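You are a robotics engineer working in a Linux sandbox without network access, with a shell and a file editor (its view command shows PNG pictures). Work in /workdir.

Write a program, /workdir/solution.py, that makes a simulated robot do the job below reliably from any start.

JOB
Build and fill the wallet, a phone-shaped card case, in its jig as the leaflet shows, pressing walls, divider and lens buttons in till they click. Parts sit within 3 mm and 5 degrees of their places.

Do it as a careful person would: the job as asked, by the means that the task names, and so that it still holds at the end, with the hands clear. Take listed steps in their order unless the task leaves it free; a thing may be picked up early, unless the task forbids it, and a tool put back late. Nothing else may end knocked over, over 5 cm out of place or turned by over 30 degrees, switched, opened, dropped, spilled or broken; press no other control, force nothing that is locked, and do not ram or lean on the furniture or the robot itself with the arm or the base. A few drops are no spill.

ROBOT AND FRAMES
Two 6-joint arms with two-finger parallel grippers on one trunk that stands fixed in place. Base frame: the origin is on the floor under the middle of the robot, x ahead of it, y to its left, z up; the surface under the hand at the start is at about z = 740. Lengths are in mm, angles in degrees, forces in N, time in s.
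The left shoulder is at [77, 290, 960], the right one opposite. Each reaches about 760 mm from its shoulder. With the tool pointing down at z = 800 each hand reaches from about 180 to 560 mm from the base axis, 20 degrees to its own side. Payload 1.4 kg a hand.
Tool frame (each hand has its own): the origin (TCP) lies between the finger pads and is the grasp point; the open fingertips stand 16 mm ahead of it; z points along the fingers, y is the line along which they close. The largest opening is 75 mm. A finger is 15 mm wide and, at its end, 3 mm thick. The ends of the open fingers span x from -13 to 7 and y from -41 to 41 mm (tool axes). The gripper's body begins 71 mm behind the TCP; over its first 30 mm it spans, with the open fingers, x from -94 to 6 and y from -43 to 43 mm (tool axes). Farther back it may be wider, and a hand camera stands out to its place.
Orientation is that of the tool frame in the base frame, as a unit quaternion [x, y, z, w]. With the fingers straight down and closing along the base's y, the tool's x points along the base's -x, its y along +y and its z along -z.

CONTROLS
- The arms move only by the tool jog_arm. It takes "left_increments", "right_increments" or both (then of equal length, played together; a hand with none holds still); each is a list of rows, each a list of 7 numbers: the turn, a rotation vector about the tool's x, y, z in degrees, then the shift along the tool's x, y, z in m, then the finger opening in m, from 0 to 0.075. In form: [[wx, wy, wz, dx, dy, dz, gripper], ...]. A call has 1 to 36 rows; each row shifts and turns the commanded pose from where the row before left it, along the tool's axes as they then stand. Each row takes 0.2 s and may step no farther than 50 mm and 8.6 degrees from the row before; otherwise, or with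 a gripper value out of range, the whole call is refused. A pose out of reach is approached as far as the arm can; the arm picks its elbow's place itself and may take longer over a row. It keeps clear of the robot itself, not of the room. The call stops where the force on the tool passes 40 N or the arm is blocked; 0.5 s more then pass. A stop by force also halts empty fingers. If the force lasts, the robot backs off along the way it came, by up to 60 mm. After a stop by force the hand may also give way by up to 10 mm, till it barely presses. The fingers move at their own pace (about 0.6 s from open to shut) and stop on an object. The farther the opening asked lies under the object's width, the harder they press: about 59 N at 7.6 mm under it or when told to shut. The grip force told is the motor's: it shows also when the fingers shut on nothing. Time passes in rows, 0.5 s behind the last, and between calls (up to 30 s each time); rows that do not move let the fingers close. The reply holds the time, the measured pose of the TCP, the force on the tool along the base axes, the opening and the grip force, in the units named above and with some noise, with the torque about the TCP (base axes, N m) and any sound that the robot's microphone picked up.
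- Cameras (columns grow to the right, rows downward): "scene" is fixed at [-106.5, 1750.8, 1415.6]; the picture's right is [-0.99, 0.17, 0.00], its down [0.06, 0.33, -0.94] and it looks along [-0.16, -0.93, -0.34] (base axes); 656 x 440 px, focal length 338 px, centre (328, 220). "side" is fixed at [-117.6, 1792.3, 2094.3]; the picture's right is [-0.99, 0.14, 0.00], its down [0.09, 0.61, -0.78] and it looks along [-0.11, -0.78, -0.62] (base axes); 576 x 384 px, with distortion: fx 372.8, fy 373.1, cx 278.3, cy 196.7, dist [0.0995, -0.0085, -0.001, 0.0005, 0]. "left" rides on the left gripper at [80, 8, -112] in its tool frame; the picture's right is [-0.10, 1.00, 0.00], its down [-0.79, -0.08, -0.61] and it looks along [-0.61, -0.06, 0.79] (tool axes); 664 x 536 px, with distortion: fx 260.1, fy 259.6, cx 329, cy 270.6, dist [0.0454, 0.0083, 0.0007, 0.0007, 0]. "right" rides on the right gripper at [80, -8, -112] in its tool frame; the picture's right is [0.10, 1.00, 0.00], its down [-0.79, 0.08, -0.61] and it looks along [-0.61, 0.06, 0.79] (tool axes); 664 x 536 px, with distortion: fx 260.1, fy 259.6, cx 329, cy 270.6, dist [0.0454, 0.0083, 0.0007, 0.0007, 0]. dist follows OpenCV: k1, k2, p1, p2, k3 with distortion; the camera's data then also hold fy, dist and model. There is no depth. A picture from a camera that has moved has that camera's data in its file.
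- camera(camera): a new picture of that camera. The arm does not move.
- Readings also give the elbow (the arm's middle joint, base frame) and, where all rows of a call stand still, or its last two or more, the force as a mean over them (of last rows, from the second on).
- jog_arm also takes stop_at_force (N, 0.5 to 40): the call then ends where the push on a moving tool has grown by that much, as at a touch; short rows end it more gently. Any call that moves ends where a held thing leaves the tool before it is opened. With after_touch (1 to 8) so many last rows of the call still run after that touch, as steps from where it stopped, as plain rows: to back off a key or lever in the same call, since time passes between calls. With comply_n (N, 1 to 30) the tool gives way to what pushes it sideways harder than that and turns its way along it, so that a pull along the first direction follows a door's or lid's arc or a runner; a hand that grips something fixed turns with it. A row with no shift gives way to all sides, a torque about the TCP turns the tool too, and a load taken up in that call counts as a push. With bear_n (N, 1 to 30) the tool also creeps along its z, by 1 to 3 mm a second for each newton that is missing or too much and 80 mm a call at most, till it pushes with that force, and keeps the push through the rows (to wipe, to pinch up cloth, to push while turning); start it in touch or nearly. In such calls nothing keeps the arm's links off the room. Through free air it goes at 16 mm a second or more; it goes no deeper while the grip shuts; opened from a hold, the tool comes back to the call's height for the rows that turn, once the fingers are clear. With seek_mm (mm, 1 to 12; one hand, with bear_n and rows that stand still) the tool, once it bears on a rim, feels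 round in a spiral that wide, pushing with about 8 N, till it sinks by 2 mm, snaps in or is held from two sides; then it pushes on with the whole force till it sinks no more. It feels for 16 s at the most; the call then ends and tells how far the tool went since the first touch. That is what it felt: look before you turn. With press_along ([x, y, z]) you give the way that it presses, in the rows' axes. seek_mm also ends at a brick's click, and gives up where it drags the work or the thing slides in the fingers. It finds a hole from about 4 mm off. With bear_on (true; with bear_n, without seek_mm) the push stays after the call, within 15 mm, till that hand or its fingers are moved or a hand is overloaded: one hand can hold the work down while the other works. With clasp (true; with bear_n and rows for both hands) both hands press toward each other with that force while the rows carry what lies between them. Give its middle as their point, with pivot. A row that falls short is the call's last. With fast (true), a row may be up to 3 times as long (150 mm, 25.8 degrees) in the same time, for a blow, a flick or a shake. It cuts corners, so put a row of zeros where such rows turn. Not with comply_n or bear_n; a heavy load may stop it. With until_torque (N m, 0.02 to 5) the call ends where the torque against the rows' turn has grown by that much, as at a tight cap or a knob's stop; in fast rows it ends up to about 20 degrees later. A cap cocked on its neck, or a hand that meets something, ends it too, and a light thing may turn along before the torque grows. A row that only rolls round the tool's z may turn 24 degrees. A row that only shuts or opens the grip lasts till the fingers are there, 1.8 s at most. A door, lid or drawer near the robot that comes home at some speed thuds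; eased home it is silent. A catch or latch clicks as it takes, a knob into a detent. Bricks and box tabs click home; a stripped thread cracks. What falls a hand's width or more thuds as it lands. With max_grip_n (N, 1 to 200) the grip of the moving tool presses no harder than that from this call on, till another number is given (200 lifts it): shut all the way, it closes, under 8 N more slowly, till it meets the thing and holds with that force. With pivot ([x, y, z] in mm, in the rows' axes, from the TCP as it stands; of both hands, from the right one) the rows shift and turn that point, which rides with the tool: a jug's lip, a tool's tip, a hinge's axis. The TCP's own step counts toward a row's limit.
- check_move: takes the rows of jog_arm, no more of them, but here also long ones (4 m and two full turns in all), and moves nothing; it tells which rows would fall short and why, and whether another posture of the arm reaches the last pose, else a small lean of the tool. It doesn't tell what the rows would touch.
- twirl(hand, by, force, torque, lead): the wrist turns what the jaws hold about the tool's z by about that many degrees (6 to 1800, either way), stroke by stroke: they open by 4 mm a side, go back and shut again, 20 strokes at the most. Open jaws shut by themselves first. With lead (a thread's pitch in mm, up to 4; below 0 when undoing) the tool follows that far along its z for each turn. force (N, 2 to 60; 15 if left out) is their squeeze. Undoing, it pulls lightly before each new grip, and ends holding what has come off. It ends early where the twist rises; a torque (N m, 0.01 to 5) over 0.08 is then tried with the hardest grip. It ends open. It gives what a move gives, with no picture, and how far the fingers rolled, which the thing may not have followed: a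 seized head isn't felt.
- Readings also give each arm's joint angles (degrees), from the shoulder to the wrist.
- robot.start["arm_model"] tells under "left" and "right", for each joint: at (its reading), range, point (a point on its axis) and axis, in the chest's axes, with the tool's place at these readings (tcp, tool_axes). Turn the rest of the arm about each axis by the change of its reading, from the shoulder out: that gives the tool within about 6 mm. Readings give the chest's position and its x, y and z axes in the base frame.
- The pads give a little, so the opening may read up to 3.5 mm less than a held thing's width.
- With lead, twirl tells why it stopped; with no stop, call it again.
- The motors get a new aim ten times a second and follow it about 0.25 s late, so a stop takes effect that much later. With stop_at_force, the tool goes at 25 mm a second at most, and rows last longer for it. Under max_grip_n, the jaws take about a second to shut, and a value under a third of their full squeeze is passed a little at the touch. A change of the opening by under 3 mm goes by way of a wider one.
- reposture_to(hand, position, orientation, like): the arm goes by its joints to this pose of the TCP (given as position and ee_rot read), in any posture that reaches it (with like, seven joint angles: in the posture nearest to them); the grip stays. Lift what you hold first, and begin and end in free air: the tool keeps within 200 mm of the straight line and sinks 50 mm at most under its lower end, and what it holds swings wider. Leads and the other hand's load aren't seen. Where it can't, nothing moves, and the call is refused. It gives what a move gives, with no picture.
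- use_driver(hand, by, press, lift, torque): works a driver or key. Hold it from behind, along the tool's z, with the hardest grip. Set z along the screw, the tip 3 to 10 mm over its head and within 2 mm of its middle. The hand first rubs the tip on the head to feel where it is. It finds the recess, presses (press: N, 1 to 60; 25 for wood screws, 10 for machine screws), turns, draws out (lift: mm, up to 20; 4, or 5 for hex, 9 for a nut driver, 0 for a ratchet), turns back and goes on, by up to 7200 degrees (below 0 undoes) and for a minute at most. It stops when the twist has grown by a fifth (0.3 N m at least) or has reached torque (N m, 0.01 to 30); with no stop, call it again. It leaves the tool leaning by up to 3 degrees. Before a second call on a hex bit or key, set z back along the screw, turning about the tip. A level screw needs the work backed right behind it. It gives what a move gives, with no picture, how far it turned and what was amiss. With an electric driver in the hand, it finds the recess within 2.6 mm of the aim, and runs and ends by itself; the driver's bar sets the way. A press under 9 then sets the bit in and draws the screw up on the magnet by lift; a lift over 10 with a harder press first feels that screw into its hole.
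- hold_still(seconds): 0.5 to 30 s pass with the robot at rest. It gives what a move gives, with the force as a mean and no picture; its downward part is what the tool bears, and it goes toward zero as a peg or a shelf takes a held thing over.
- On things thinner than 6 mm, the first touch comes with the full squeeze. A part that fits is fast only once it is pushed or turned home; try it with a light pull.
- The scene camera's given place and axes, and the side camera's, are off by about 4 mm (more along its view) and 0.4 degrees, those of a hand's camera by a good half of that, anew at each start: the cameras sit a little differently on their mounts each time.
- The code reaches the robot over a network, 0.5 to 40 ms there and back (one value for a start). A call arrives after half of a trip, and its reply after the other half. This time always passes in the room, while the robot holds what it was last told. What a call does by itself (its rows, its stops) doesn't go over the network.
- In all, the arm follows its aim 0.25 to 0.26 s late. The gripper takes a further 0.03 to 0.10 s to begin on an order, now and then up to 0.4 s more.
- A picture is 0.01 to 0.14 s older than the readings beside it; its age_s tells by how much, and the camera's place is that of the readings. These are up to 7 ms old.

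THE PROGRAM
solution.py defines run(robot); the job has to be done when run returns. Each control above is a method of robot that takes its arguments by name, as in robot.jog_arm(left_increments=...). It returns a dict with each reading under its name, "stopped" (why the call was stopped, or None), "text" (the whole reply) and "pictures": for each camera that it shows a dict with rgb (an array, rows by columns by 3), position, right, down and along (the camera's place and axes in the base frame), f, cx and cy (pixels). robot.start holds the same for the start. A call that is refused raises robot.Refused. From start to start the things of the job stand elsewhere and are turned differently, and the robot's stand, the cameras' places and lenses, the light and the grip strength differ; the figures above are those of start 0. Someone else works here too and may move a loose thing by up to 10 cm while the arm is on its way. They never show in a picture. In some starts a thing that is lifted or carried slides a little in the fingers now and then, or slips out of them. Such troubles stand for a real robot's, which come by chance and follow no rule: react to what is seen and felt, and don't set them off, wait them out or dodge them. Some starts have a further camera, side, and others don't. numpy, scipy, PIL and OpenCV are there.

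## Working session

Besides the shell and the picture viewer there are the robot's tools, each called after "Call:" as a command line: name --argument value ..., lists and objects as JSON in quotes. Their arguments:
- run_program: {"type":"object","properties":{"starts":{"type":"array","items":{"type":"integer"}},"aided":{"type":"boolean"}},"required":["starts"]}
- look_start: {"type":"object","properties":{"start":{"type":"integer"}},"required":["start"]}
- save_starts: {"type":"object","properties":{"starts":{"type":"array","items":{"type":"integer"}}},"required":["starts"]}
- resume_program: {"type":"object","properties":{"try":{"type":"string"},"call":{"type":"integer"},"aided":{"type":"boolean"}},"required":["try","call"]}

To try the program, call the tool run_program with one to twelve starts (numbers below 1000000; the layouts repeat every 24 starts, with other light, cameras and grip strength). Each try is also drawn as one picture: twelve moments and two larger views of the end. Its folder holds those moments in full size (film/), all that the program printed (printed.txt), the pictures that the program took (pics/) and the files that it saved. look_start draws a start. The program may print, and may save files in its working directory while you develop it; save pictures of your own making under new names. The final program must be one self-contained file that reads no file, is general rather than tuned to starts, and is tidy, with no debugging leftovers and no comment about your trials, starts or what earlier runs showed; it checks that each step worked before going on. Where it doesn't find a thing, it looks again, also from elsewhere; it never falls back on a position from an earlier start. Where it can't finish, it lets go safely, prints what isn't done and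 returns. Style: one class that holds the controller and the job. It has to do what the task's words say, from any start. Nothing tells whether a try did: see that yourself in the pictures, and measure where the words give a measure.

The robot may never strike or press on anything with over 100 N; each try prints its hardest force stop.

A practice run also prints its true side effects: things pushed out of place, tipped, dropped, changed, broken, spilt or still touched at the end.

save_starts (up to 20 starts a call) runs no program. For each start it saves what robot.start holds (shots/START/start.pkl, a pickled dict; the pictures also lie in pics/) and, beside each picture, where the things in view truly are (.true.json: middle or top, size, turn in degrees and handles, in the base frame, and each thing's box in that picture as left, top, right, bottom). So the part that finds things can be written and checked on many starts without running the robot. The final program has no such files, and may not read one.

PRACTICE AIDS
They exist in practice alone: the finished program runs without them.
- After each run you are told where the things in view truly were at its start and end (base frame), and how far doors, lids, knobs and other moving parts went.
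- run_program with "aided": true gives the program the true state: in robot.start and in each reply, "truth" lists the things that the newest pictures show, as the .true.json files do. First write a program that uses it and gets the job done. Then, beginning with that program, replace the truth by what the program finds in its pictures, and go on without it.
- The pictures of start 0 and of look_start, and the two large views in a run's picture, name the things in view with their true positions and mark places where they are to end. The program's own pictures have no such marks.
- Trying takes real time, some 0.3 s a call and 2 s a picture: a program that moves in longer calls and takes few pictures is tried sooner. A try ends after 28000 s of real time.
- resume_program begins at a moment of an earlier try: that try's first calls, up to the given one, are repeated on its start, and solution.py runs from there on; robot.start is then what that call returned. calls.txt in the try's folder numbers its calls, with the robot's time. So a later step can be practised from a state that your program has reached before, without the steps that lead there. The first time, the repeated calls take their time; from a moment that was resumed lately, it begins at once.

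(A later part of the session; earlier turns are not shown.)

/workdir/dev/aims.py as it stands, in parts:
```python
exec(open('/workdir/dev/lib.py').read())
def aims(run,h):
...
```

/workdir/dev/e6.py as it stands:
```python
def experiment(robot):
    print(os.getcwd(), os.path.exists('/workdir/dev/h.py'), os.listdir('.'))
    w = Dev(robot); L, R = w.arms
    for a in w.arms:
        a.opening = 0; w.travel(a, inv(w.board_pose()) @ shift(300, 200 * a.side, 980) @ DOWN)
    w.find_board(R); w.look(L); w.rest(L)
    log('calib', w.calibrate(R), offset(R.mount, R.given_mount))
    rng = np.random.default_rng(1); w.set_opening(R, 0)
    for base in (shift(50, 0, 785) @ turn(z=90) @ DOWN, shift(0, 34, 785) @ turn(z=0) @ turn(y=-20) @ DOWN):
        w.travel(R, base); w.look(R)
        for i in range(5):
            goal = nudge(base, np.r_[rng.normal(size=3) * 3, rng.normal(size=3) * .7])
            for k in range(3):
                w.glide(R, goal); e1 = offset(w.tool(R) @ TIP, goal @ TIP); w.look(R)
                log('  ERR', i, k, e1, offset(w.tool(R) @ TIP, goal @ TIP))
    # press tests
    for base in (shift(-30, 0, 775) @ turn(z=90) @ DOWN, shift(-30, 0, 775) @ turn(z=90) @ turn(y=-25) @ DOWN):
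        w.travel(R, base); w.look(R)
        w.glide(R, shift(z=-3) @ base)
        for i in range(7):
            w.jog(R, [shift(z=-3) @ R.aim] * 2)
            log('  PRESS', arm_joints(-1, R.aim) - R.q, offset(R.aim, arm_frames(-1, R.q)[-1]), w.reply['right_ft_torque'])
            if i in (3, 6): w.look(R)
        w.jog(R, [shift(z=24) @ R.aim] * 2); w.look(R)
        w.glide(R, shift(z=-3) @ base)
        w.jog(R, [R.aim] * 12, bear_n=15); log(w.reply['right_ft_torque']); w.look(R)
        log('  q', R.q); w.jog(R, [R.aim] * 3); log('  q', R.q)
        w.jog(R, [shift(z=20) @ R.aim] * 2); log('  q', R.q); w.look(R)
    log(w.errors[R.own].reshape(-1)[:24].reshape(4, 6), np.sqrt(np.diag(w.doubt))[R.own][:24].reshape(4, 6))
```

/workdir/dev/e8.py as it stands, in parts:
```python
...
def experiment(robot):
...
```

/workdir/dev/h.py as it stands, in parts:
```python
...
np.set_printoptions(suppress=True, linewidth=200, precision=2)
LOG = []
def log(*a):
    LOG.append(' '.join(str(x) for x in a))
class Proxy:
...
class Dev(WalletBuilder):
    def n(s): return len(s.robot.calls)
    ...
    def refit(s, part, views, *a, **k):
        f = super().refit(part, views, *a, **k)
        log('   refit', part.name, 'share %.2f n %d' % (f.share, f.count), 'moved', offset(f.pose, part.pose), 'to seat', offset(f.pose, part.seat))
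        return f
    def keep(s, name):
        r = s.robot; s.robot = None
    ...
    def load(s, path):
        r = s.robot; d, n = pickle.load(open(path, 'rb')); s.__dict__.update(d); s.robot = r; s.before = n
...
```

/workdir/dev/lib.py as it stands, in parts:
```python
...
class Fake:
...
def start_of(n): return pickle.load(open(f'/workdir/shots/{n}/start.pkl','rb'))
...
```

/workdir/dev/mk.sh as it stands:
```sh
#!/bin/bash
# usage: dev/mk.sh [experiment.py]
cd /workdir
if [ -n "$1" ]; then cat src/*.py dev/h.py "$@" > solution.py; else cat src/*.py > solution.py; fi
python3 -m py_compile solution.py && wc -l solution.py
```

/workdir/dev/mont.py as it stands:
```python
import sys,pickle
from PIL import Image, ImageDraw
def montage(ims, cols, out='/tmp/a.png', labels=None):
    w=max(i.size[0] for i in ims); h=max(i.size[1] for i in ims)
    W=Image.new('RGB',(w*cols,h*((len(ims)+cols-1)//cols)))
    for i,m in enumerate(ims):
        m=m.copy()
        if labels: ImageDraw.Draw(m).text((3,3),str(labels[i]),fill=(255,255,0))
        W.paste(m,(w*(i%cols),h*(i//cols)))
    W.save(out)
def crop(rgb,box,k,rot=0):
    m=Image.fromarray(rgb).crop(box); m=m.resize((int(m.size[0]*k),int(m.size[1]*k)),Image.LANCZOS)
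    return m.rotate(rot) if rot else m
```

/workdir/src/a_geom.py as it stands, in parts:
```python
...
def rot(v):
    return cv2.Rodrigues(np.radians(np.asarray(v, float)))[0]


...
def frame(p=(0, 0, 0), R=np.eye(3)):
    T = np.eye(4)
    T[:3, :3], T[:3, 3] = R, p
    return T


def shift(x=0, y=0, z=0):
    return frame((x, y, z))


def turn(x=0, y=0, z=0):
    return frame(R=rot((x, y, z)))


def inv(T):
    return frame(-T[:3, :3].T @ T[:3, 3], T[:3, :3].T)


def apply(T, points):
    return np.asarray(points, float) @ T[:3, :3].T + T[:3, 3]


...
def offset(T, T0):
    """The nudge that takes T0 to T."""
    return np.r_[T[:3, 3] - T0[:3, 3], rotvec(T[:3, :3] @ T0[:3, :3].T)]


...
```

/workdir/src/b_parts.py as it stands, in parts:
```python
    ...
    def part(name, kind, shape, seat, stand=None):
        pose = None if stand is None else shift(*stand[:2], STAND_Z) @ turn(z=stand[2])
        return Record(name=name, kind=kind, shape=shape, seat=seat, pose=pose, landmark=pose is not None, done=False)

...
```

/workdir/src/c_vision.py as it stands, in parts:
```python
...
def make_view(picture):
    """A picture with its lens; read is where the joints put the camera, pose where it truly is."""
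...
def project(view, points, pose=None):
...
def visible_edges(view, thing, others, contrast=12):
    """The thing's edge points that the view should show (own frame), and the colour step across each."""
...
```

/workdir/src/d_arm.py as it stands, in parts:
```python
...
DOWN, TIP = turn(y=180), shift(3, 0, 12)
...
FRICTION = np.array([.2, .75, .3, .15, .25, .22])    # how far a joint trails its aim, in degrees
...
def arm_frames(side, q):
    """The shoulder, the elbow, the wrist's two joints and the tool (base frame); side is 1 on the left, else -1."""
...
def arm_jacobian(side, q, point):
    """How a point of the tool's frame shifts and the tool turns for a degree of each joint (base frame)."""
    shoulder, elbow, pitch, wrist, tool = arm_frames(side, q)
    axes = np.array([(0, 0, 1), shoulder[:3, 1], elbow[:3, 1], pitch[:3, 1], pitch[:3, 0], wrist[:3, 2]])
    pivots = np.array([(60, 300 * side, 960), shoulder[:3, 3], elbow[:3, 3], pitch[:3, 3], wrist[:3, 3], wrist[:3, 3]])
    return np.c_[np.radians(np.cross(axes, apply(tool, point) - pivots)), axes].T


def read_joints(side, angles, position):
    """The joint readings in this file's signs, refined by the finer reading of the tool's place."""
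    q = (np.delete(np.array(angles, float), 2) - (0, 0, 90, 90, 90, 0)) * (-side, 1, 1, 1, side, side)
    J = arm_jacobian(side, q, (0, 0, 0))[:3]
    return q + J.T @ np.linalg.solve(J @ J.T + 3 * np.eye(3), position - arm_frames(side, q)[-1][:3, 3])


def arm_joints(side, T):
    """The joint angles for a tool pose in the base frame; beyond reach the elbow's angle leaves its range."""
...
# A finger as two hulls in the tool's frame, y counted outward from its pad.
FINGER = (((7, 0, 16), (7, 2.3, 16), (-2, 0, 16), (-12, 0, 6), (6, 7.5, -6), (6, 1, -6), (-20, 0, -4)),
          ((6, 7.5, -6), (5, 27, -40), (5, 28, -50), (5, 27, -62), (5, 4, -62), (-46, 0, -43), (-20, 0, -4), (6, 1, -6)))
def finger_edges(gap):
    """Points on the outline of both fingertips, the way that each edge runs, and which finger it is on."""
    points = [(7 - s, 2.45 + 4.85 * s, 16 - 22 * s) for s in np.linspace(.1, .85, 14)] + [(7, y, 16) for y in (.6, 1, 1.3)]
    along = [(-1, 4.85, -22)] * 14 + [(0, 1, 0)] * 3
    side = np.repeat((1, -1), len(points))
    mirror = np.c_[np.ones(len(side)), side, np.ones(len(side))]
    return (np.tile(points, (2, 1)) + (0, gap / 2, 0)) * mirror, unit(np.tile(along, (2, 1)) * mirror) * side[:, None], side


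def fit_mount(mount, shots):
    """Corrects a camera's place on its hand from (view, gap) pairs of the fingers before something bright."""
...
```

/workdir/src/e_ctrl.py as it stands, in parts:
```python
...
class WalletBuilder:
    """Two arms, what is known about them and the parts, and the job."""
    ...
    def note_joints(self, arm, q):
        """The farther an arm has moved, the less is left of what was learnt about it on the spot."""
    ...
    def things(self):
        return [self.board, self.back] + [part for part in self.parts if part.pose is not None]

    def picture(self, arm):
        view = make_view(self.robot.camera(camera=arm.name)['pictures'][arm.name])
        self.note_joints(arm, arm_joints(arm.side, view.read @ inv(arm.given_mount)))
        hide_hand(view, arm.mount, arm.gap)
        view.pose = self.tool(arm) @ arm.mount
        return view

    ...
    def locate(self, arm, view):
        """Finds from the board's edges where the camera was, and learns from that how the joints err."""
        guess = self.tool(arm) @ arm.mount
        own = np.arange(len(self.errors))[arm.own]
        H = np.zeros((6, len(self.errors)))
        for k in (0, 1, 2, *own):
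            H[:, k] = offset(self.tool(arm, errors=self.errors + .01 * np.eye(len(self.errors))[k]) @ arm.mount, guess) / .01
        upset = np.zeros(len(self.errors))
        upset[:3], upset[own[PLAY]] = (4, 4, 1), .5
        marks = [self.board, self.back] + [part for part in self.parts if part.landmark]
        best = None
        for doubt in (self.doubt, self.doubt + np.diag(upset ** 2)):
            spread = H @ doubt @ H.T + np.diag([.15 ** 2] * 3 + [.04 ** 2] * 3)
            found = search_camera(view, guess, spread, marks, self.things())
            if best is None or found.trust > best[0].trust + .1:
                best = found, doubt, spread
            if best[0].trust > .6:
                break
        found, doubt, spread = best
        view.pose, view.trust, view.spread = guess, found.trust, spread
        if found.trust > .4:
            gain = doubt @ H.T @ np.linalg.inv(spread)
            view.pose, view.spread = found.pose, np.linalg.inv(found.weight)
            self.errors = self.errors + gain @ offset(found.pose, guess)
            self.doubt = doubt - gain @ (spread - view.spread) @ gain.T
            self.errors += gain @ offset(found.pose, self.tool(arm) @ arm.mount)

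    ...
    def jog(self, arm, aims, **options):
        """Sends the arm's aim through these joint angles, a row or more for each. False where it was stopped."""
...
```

```bash
cd /workdir && cat >> dev/lib.py <<'E'
def load_run(run):
    d=glob.glob(f'/workdir/runs/{run}*')[0]
    S,C=pickle.load(open(d+'/calls.pkl','rb'))
    fs=[f for f in sorted(glob.glob(d+'/pics/*.png'),key=lambda f:int(os.path.basename(f).split('_')[0])) if not os.path.basename(f).startswith('000')]
    class Lazy(dict):
        def __missing__(s,k): return np.array(Image.open(s['file']).convert('RGB'))
    for c in S.get('pictures',{}): S['pictures'][c]=Lazy(S['pictures'][c],file=f'{d}/pics/000_{c}.png')
    cams=[c for c in C if c[0]=='camera']
    for c,f in zip(cams,fs[-len(cams):]):
        h=c[1]['camera']; c[2]['pictures'][h]=Lazy(c[2]['pictures'][h],file=f)
    return d,S,C
class Replay:
    class Refused(Exception): pass
    def __init__(s,run): s.dir,s.start,s.C=load_run(run); s.i=0; s.stop=10**9
    def __getattr__(s,name):
        def call(**kw):
            if s.i>=min(s.stop,len(s.C)): raise StopIteration
            c=s.C[s.i]; s.i+=1
            assert c[0]==name,(s.i,c[0],name)
            return c[2]
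        return call
E
cat > dev/sheet.py <<'E'
import sys
exec(open('/workdir/dev/lib.py').read())
d,S,C=load_run(sys.argv[1]); ids=[int(i) for i in sys.argv[2].split(',')]; box=eval(sys.argv[3]) if len(sys.argv)>3 else (210,130,450,330); k=float(sys.argv[4]) if len(sys.argv)>4 else 1.8
ims=[crop(((list(C[i-1][2]['pictures'].values())[0]['rgb']/255.)**.8*255).astype(np.uint8),box,k) for i in ids]
montage(ims,max(1,min(len(ims),int(1400//ims[0].size[0]))),labels=ids)
E
python3 - <<'E'
s=open('/workdir/dev/h.py').read()
s=s.replace('''        return f
''','''        s.draw(views[-1], [f], part.name, part)
        return f
    def draw(s, view, fits, name, part=None):
        k = 3; c = project(view, apply(fits[0].pose, (fits[0].shape.lo + fits[0].shape.hi) / 2))
        pts = project(view, apply(fits[0].pose, fits[0].shape.points)); w = int(np.clip(np.abs(pts - c).max() + 15, 45, 200)); k = 170 / w
        M = np.array([[k, 0, -(c[0] - w) * k], [0, k, -(c[1] - .8 * w) * k]])
        im = cv2.warpAffine(((view.rgb / 255.) ** .8 * 255).astype(np.uint8), M, (340, 272), flags=cv2.INTER_CUBIC)
        for f in fits:
            e = visible_edges(view, f, [t for t in s.things() if t is not part])
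            for p in project(view, apply(f.pose, e.points)) @ M[:, :2].T + M[:, 2]:
                cv2.circle(im, (int(p[0] * 8), int(p[1] * 8)), 5, (255, 0, 0), -1, cv2.LINE_AA, 3)
        cv2.putText(im, '%d %s %.2f' % (s.n(), name, fits[0].share), (3, 14), 0, .45, (255, 255, 0))
        os.makedirs(FITS, exist_ok=True); cv2.imwrite('%s/%04d_%d.jpg' % (FITS, s.n(), len(LOG)), im[..., ::-1], [1, 93])
''').replace("LOG = []","LOG = []; FITS = 'fits'")
open('/workdir/dev/h.py','w').write(s)
E
cat > dev/fits.py <<'E'
import sys,glob,os
exec(open('/workdir/dev/mont.py').read())
d=sys.argv[1] if sys.argv[1].startswith('/') else glob.glob(f'/workdir/runs/{sys.argv[1]}*')[0]+'/fits'
fs=sorted(glob.glob(d+'/*.jpg'),key=lambda f:[int(x) for x in os.path.basename(f)[:-4].split('_')])
if len(sys.argv)>2:
    keep=set()
    for t in sys.argv[2].split(','):
        a=[int(x) for x in t.split('-')]; keep|=set(range(a[0],a[-1]+1))
    fs=[f for f in fs if int(os.path.basename(f)[:4]) in keep]
montage([Image.open(f) for f in fs[:16]],min(4,len(fs))); print(len(fs))
E
cat > /tmp/t.py <<'E'
exec(open('dev/lib.py').read()); exec(open('dev/h.py').read()); exec(open('dev/e8.py').read())
FITS='/tmp/fits'; os.system('rm -rf /tmp/fits')
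try: experiment(Proxy(Replay('010')))
except Exception as e: print(repr(e))
E
python3 /tmp/t.py; python3 dev/fits.py /tmp/fits 16,23,25,27,43,49,53
```

```text
AttributeError("'NoneType' object has no attribute 'arm'")
7
```

View /tmp/a.png

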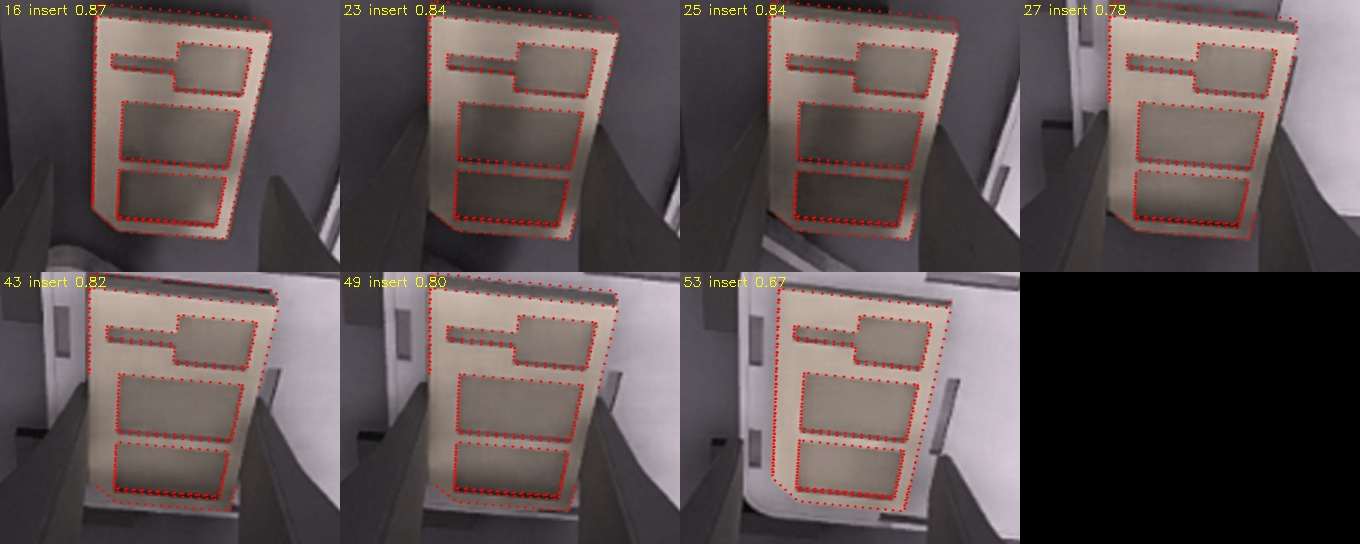

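```bash
cd /workdir && cat > /tmp/t.py <<'E'
exec(open('dev/lib.py').read())
d,S,C=load_run('010'); w=WalletBuilder(Fake(S))
NOM={'left':frame([79.7,7.7,-112],rot([-28.48,-31.38,91.74])),'right':frame([79.7,-7.7,-112],rot([-30.58,-27.71,81.11]))}
L=pickle.load(open('runs/005_start3/log.pkl','rb'))
ims=[]
for a,idx,k in zip(w.arms,((7,9),(12,14)),(5,0)):
    print(offset(a.given_mount,NOM[a.name]))
    A=[(make_view(C[i-1][2]['pictures'][a.name]),C[i-2][2][a.name+'_finger_gap']) for i in idx]
    B=[(make_view(L[k+i][2]['pictures'][a.name]),L[k+i][3][a.name+'_finger_gap']) for i in (1,3)]
    for shots in (A,B):
        M,f=fit_mount(NOM[a.name],shots); print(a.name,offset(M,NOM[a.name]),f,[g for v,g in shots])
        for v,g in shots:
            p=project(v,finger_edges(g)[0],M); c=project(v,np.array([7,g/2,16.]),NOM[a.name]).astype(int); x0,y0=c[0]-20,c[1]-12
            im=crop(v.rgb,(x0,y0,x0+48,y0+48),7); dr=ImageDraw.Draw(im)
            for x,y in (p-(x0,y0)+.5)*7: dr.ellipse((x-1,y-1,x+1,y+1),fill='red')
            ims.append(im)
montage(ims,4)
E
python3 /tmp/t.py
```

```text
[-0.36 -0.12 -0.25  0.02  0.01  0.03]
left [-0.07  2.24  1.56  0.13 -0.08 -0.18] 1.0 [59.5, 9.0]
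left [ 0.13  2.28  1.29  0.11 -0.1  -0.14] 1.0 [54.0, 10.0]
[ 0.78 -0.17  0.8   0.02  0.02  0.07]
right [-2.8   1.41  0.82 -0.07 -0.06  0.01] 0.9705882352941176 [60.1, 10.3]
right [-2.74  1.38  1.01 -0.08 -0.11 -0.01] 1.0 [54.0, 10.0]
```

View /tmp/a.png

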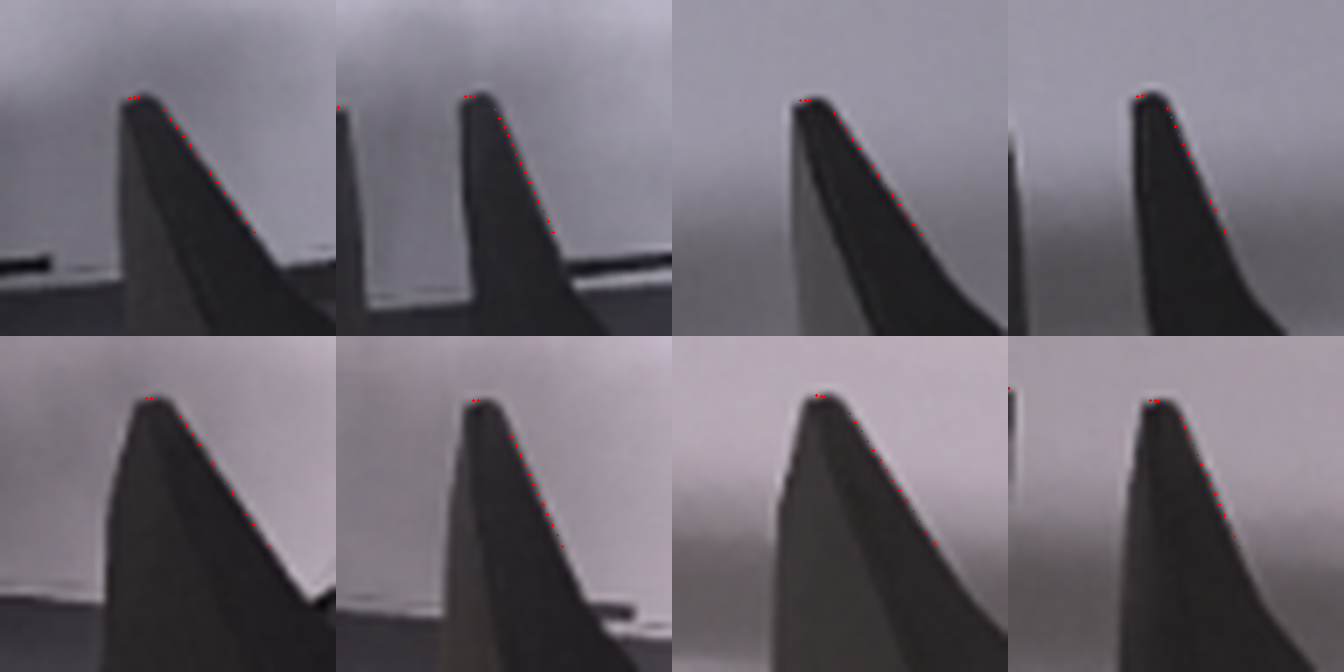

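```bash
cd /workdir && cat > /tmp/t.py <<'E'
exec(open('dev/lib.py').read())
NOM={'left':frame([79.7,7.7,-112],rot([-28.48,-31.38,91.74])),'right':frame([79.7,-7.7,-112],rot([-30.58,-27.71,81.11]))}
for run in ('010','008'):
  d,S,C=load_run(run); out=[]
  for i,c in enumerate(C):
    if c[0]=='camera' and c[1]['camera']=='right' and C[i-1][0]=='jog_arm':
        r=C[i-1][2]; p=c[2]['pictures']['right']; q=read_joints(-1,r['right_joint angles'],r['right_position'])
        T=frame(p['position'],Rotation.from_matrix(np.array([p['right'],p['down'],p['along']]).T).as_matrix())
        out.append(np.r_[offset(inv(arm_frames(-1,q)[-1])@T@inv(NOM['right']),np.eye(4)),arm_frames(-1,q)[-1][:3,3]-r['right_position']])
  out=np.array(out); print(out[:5]); print(out.mean(0),out.std(0))
out=[]
for n in range(24):
    w=WalletBuilder(Fake(start_of(n))); out.append(np.r_[offset(w.arms[1].given_mount@inv(NOM['right']),np.eye(4)),offset(w.arms[0].given_mount@inv(NOM['left']),np.eye(4))])
print(np.array(out)[:5]);print(np.mean(out,0),np.std(out,0))
E
python3 /tmp/t.py
```

```text
[[ 0.27 -0.19  0.82  0.03  0.01 -0.    0.02  0.   -0.02]
 [ 0.38 -0.18  0.56  0.01 -0.04  0.06 -0.   -0.02  0.01]
 [ 0.9  -0.17  0.4  -0.03  0.01 -0.02 -0.01  0.02  0.02]
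 [ 0.49  0.08  0.52 -0.01 -0.08  0.08  0.01  0.02 -0.02]
 [ 0.31  0.43  0.51 -0.01 -0.05  0.03  0.02 -0.   -0.01]]
[ 0.51 -0.08  0.56 -0.01 -0.02  0.01  0.01  0.   -0.01] [0.21 0.19 0.14 0.03 0.03 0.03 0.01 0.02 0.01]
[[ 0.28 -0.21  0.78  0.02  0.01  0.03 -0.   -0.   -0.01]
 [ 0.51 -0.21  0.42 -0.03 -0.01  0.   -0.   -0.01 -0.01]
 [ 0.77 -0.62  0.57 -0.02  0.04  0.05 -0.01 -0.01 -0.  ]
 [ 0.63 -0.21  0.78  0.04 -0.02 -0.06  0.01  0.01 -0.04]
 [ 0.46 -0.02  0.75 -0.04 -0.01 -0.    0.01 -0.   -0.01]]
[ 0.56 -0.3   0.66 -0.01  0.01  0.01 -0.   -0.    0.  ] [0.18 0.21 0.16 0.03 0.03 0.04 0.01 0.01 0.02]
[[-0.32  0.47  0.27 -0.05 -0.04 -0.03  0.44  0.38 -0.42 -0.03  0.01 -0.01]
 [-0.09 -0.35  0.18  0.02 -0.01 -0.   -0.31 -0.3  -0.17 -0.03 -0.06 -0.02]
 [-0.02 -0.62  0.21  0.05 -0.02  0.01 -0.31 -0.41 -0.19  0.09  0.07  0.08]
 [ 0.81 -0.31  0.83  0.02  0.02  0.07 -0.34 -0.21 -0.24  0.02  0.01  0.03]
 [ 0.09  0.16  0.24  0.06 -0.06  0.11  0.11 -0.44 -0.22  0.11 -0.04  0.18]]
[-0.   -0.06  0.26  0.01 -0.01 -0.01 -0.08 -0.05 -0.11 -0.    0.02  0.01] [0.28 0.34 0.19 0.05 0.05 0.06 0.31 0.31 0.18 0.06 0.07 0.07]
```

```bash
cd /workdir && python3 - <<'E'
s=open('src/e_ctrl.py').read()
s=s.replace("        self.note_joints(arm, arm_joints(arm.side, view.read @ inv(arm.given_mount)))\n","")
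s=s.replace("np.diag([.15 ** 2] * 3 + [.04 ** 2] * 3)","np.diag([.2 ** 2] * 3 + [.05 ** 2] * 3)")
open('src/e_ctrl.py','w').write(s)
s=open('src/d_arm.py').read()
s=s.replace("2.45 + 4.85 * s, 16 - 22 * s)","2.45 + 4.85 * s, 14.8 - 22 * s)").replace("[(7, y, 16) for y in (.6, 1, 1.3)]","[(7, y, 14.8) for y in (.6, 1, 1.3)]")
s=s.replace("FINGER = (((7, 0, 16), (7, 2.3, 16), (-2, 0, 16), (-12, 0, 6)","FINGER = (((7, 0, 15), (7, 2.3, 15), (-2, 0, 15), (-12, 0, 5)")
open('src/d_arm.py','w').write(s)
E
cat > dev/e9.py <<'E'
def experiment(robot):
    w = WalletBuilder(robot); L, R = w.arms; R.opening = 0
    q0 = arm_joints(-1, shift(450, -100, 830) @ turn(y=-15) @ DOWN)
    w.jog(R, [R.q + (q0 - R.q) * i / 6 for i in range(1, 7)])
    out = []; rng = np.random.default_rng(0); F = FRICTION; way = np.array([1, 1, 1, -1, 1, 1.]); wr = np.array([0, 0, 0, 1, 1, 1.])
    def go(tag, qs): w.jog(R, qs); out.append((tag, qs[-1], R.q))
    for tag, seq in (('step1.2', lambda q: [q - way * (2 * F + 1.2)] * 2 + [q] * 2), ('step.6', lambda q: [q - way * (2 * F + .6)] * 2 + [q] * 2),
                     ('run3', lambda q: [q - way * (2 * F + 3), q - way * (2 * F + 3), q - way * 2, q - way, q, q]),
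                     ('dither', lambda q: [q + way * (F + .25) * a * (-1) ** (i // 2) for i, a in enumerate(np.linspace(1.4, .5, 8))] + [q])):
        for k in range(9): go(tag, seq(q0 + rng.normal(size=6) * .3))
    for k in range(9):
        q = R.aim * (1 - wr) + wr * (q0 + rng.normal(size=6) * .3); go('wrist', [q - way * wr * (2 * F + 1)] * 2 + [q] * 2)
    pickle.dump(out, open('out.pkl', 'wb'))
E
dev/mk.sh dev/e9.py
```

```text
1011 solution.py
```

Call:
run_program --starts '[3,4]' --aided true

```text
start 3: the program ran to its end; ended at 76 s after 46 calls; force stops 0; side effects: none; picture: runs/011_start3/film.png
truly, at the start (base frame, mm): sim pocket insert middle [459.0, -45.0, 759.0], turned 0.0 degrees; red sim card middle [287.0, 10.0, 756.0], turned -90.0 degrees; green sim card middle [287.0, -45.0, 756.0], turned -90.0 degrees; orange eject pin middle [287.0, -103.0, 757.0], turned -90.0 degrees; yellow travel card middle [283.0, -295.0, 756.0], turned -90.0 degrees; purple travel card middle [363.0, -295.0, 756.0], turned -90.0 degrees; blue wallet cover middle [455.0, -248.0, 761.0], turned -90.0 degrees; long wall strip middle [229.0, 49.0, 751.0], turned -175.0 degrees; long wall strip middle [407.0, 278.0, 751.0], turned -54.0 degrees; white end wall middle [465.0, 31.0, 753.0], turned -130.0 degrees; grey end wall middle [229.0, -92.0, 748.0], turned -51.0 degrees; divider strip middle [479.0, 261.0, 753.0], turned 159.0 degrees; black lens button middle [217.0, -207.0, 745.0], turned 160.0 degrees; black lens button middle [347.0, -410.0, 745.0], turned -74.0 degrees; slotted wallet back middle [375.0, -45.0, 751.0], turned -90.0 degrees; wallet parts board middle [375.0, -45.0, 748.0], turned -90.0 degrees
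truly, at the end (base frame, mm): sim pocket insert middle [459.0, -45.0, 759.0], turned 0.0 degrees; red sim card middle [287.0, 10.0, 756.0], turned -90.0 degrees; green sim card middle [287.0, -45.0, 756.0], turned -90.0 degrees; orange eject pin middle [287.0, -103.0, 757.0], turned -90.0 degrees; yellow travel card middle [283.0, -295.0, 756.0], turned -90.0 degrees; purple travel card middle [363.0, -295.0, 756.0], turned -90.0 degrees; blue wallet cover middle [455.0, -248.0, 761.0], turned -90.0 degrees; long wall strip middle [229.0, 49.0, 751.0], turned -175.0 degrees; long wall strip middle [407.0, 278.0, 751.0], turned -54.0 degrees; white end wall middle [465.0, 31.0, 753.0], turned -130.0 degrees; grey end wall middle [229.0, -92.0, 748.0], turned -51.0 degrees; divider strip middle [479.0, 261.0, 753.0], turned 159.0 degrees; black lens button middle [217.0, -207.0, 745.0], turned 160.0 degrees; wallet parts board middle [375.0, -45.0, 748.0], turned -90.0 degrees; slotted wallet back middle [375.0, -45.0, 751.0], turned -90.0 degrees; wallet leaflet middle [671.0, -105.0, 873.0], turned -97.0 degrees
calls 46 real 38 s in calls 38 s

start 4: the program ran to its end; ended at 78 s after 46 calls; force stops 0; side effects: none; picture: runs/011_start4/film.png
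truly, at the start (base frame, mm): sim pocket insert middle [609.0, -95.0, 759.0], turned 0.0 degrees; red sim card middle [437.0, -40.0, 756.0], turned -90.0 degrees; green sim card middle [437.0, -95.0, 756.0], turned -90.0 degrees; orange eject pin middle [437.0, -153.0, 757.0], turned -90.0 degrees; yellow travel card middle [433.0, -345.0, 756.0], turned -90.0 degrees; purple travel card middle [513.0, -345.0, 756.0], turned -90.0 degrees; blue wallet cover middle [605.0, -298.0, 761.0], turned -90.0 degrees; long wall strip middle [412.0, 41.0, 753.0], turned -167.0 degrees; long wall strip middle [363.0, -62.0, 750.0], turned -165.0 degrees; white end wall middle [544.0, 134.0, 757.0], turned -145.0 degrees; grey end wall middle [575.0, 226.0, 751.0], turned -169.0 degrees; black lens button middle [457.0, -461.0, 745.0], turned 114.0 degrees; black lens button middle [673.0, 19.0, 745.0], turned 76.0 degrees; wallet parts board middle [525.0, -95.0, 748.0], turned -90.0 degrees; slotted wallet back middle [525.0, -95.0, 751.0], turned -90.0 degrees
truly, at the end (base frame, mm): sim pocket insert middle [609.0, -95.0, 759.0], turned 0.0 degrees; red sim card middle [437.0, -40.0, 756.0], turned -90.0 degrees; green sim card middle [437.0, -95.0, 756.0], turned -90.0 degrees; orange eject pin middle [437.0, -153.0, 757.0], turned -90.0 degrees; yellow travel card middle [433.0, -345.0, 756.0], turned -90.0 degrees; purple travel card middle [513.0, -345.0, 756.0], turned -90.0 degrees; blue wallet cover middle [605.0, -298.0, 761.0], turned -90.0 degrees; long wall strip middle [412.0, 41.0, 753.0], turned -167.0 degrees; long wall strip middle [363.0, -62.0, 750.0], turned -165.0 degrees; white end wall middle [544.0, 134.0, 757.0], turned -145.0 degrees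; grey end wall middle [575.0, 226.0, 751.0], turned -169.0 degrees; divider strip middle [560.0, -125.0, 758.0], turned 15.0 degrees; black lens button middle [457.0, -461.0, 745.0], turned 114.0 degrees; black lens button middle [673.0, 19.0, 745.0], turned 76.0 degrees; slotted wallet back middle [525.0, -95.0, 751.0], turned -90.0 degrees; wallet parts board middle [525.0, -95.0, 748.0], turned -90.0 degrees
calls 46 real 40 s in calls 39 s
```

```bash
cd /workdir && cat > /tmp/t.py <<'E'
exec(open('dev/lib.py').read())
for s in (3,4):
    O=pickle.load(open(f'runs/011_start{s}/out.pkl','rb')); J=arm_jacobian(-1,O[0][1],(3,0,12))[:3]
    for t in ('step1.2','step.6','run3','dither','wrist'):
        e=np.array([o[1]-o[2] for o in O if o[0]==t]); print(s,t.ljust(8),e.mean(0),e.std(0,ddof=1),(e@J.T).std(0,ddof=1))
    print(np.array([o[1]-o[2] for o in O if o[0]=='step1.2']).T)
print(J)
E
python3 /tmp/t.py
```

```text
3 step1.2  [ 0.35  0.79  0.66 -0.24  0.37  0.21] [0.13 0.22 0.31 0.2  0.13 0.16] [1.12 0.72 0.79]
3 step.6   [ 0.23  0.76  0.34 -0.09  0.36  0.31] [0.06 0.14 0.24 0.23 0.14 0.11] [0.94 0.64 1.59]
3 run3     [ 0.21  0.54  0.31 -0.3   0.42  0.38] [0.11 0.17 0.27 0.23 0.14 0.17] [0.69 0.86 0.45]
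3 dither   [ 0.09 -0.16 -0.22  0.14  0.17 -0.03] [0.05 0.11 0.1  0.2  0.11 0.09] [0.61 0.44 0.72]
3 wrist    [ 0.08 -0.03 -0.23  0.    0.43  0.19] [0.04 0.02 0.1  0.21 0.07 0.14] [1.1  0.58 0.5 ]
[[ 0.1   0.27  0.39  0.33  0.53  0.36  0.28  0.45  0.42]
 [ 0.99  0.64  0.59  0.63  0.77  1.08  0.78  1.12  0.51]
 [ 0.52  0.55  0.97  0.85  0.93  0.33  0.53  0.19  1.1 ]
 [-0.48 -0.06 -0.52 -0.23 -0.36 -0.1  -0.09  0.05 -0.4 ]
 [ 0.54  0.12  0.35  0.42  0.37  0.47  0.43  0.23  0.41]
 [ 0.53  0.33  0.22  0.12 -0.02  0.22  0.07  0.21  0.22]]
4 step1.2  [ 0.26  0.81  0.19 -0.01  0.17  0.1 ] [0.14 0.23 0.41 0.24 0.11 0.15] [1.65 0.87 1.61]
4 step.6   [0.27 0.81 0.12 0.04 0.19 0.17] [0.11 0.17 0.29 0.36 0.09 0.12] [1.14 0.71 0.74]
4 run3     [ 0.15  0.54  0.29 -0.23  0.15  0.24] [0.13 0.18 0.31 0.21 0.13 0.2 ] [0.89 0.73 0.58]
4 dither   [-0.03 -0.28  0.03 -0.09  0.    0.08] [0.05 0.1  0.18 0.18 0.09 0.06] [0.78 0.68 1.07]
4 wrist    [-0.05 -0.2   0.06 -0.27  0.32  0.12] [0.05 0.03 0.1  0.14 0.14 0.12] [0.61 0.42 0.49]
[[ 0.21  0.23  0.39  0.26  0.21  0.17  0.03  0.36  0.49]
 [ 0.63  0.72  0.96  0.53  1.27  0.99  0.7   0.62  0.91]
 [-0.   -0.01  0.51  0.27 -0.41 -0.29  0.52  0.86  0.31]
 [-0.12  0.18 -0.17 -0.01  0.39  0.08 -0.21 -0.38  0.16]
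 [ 0.25  0.31  0.15  0.09  0.36  0.07  0.21  0.04  0.1 ]
 [ 0.03  0.03  0.12  0.03  0.19  0.32  0.18  0.2  -0.18]]
[[-3.48 -2.22 -5.41 -3.98 -1.43  0.  ]
 [ 6.79 -1.14 -2.78 -2.05  2.79 -0.82]
 [ 0.   -7.28 -4.39 -0.3  -0.02  0.  ]]
```

```bash
cd /workdir && ls && wc -l src/*.py dev/*.py && ls runs
```

```text
__pycache__
dev
k0.pkl
k_insert.pkl
pics
runs
shots
solution.py
src
start0
  185 src/a_geom.py
  100 src/b_parts.py
  212 src/c_vision.py
  125 src/d_arm.py
   43 src/d_grasp.py
  264 src/e_ctrl.py
   10 dev/aims.py
   69 dev/ba.py
   47 dev/base.py
   19 dev/e1.py
   21 dev/e2.py
   33 dev/e3.py
   15 dev/e4.py
   16 dev/e5.py
   29 dev/e6.py
   20 dev/e7.py
   40 dev/e8.py
   13 dev/e9.py
   35 dev/fitparts.py
   48 dev/fitparts2.py
   10 dev/fits.py
   32 dev/geo0.py
   15 dev/geo1.py
   69 dev/h.py
   34 dev/kin.py
   42 dev/lib.py
   13 dev/mont.py
    5 dev/sheet.py
  190 dev/vis.py
 1754 total
003_start3
004_start3
005_start3
006_start3
007_start11
007_start12
007_start23
008_start3
009_start3
009_start4
009_start5
010_start3
011_start3
011_start4
```

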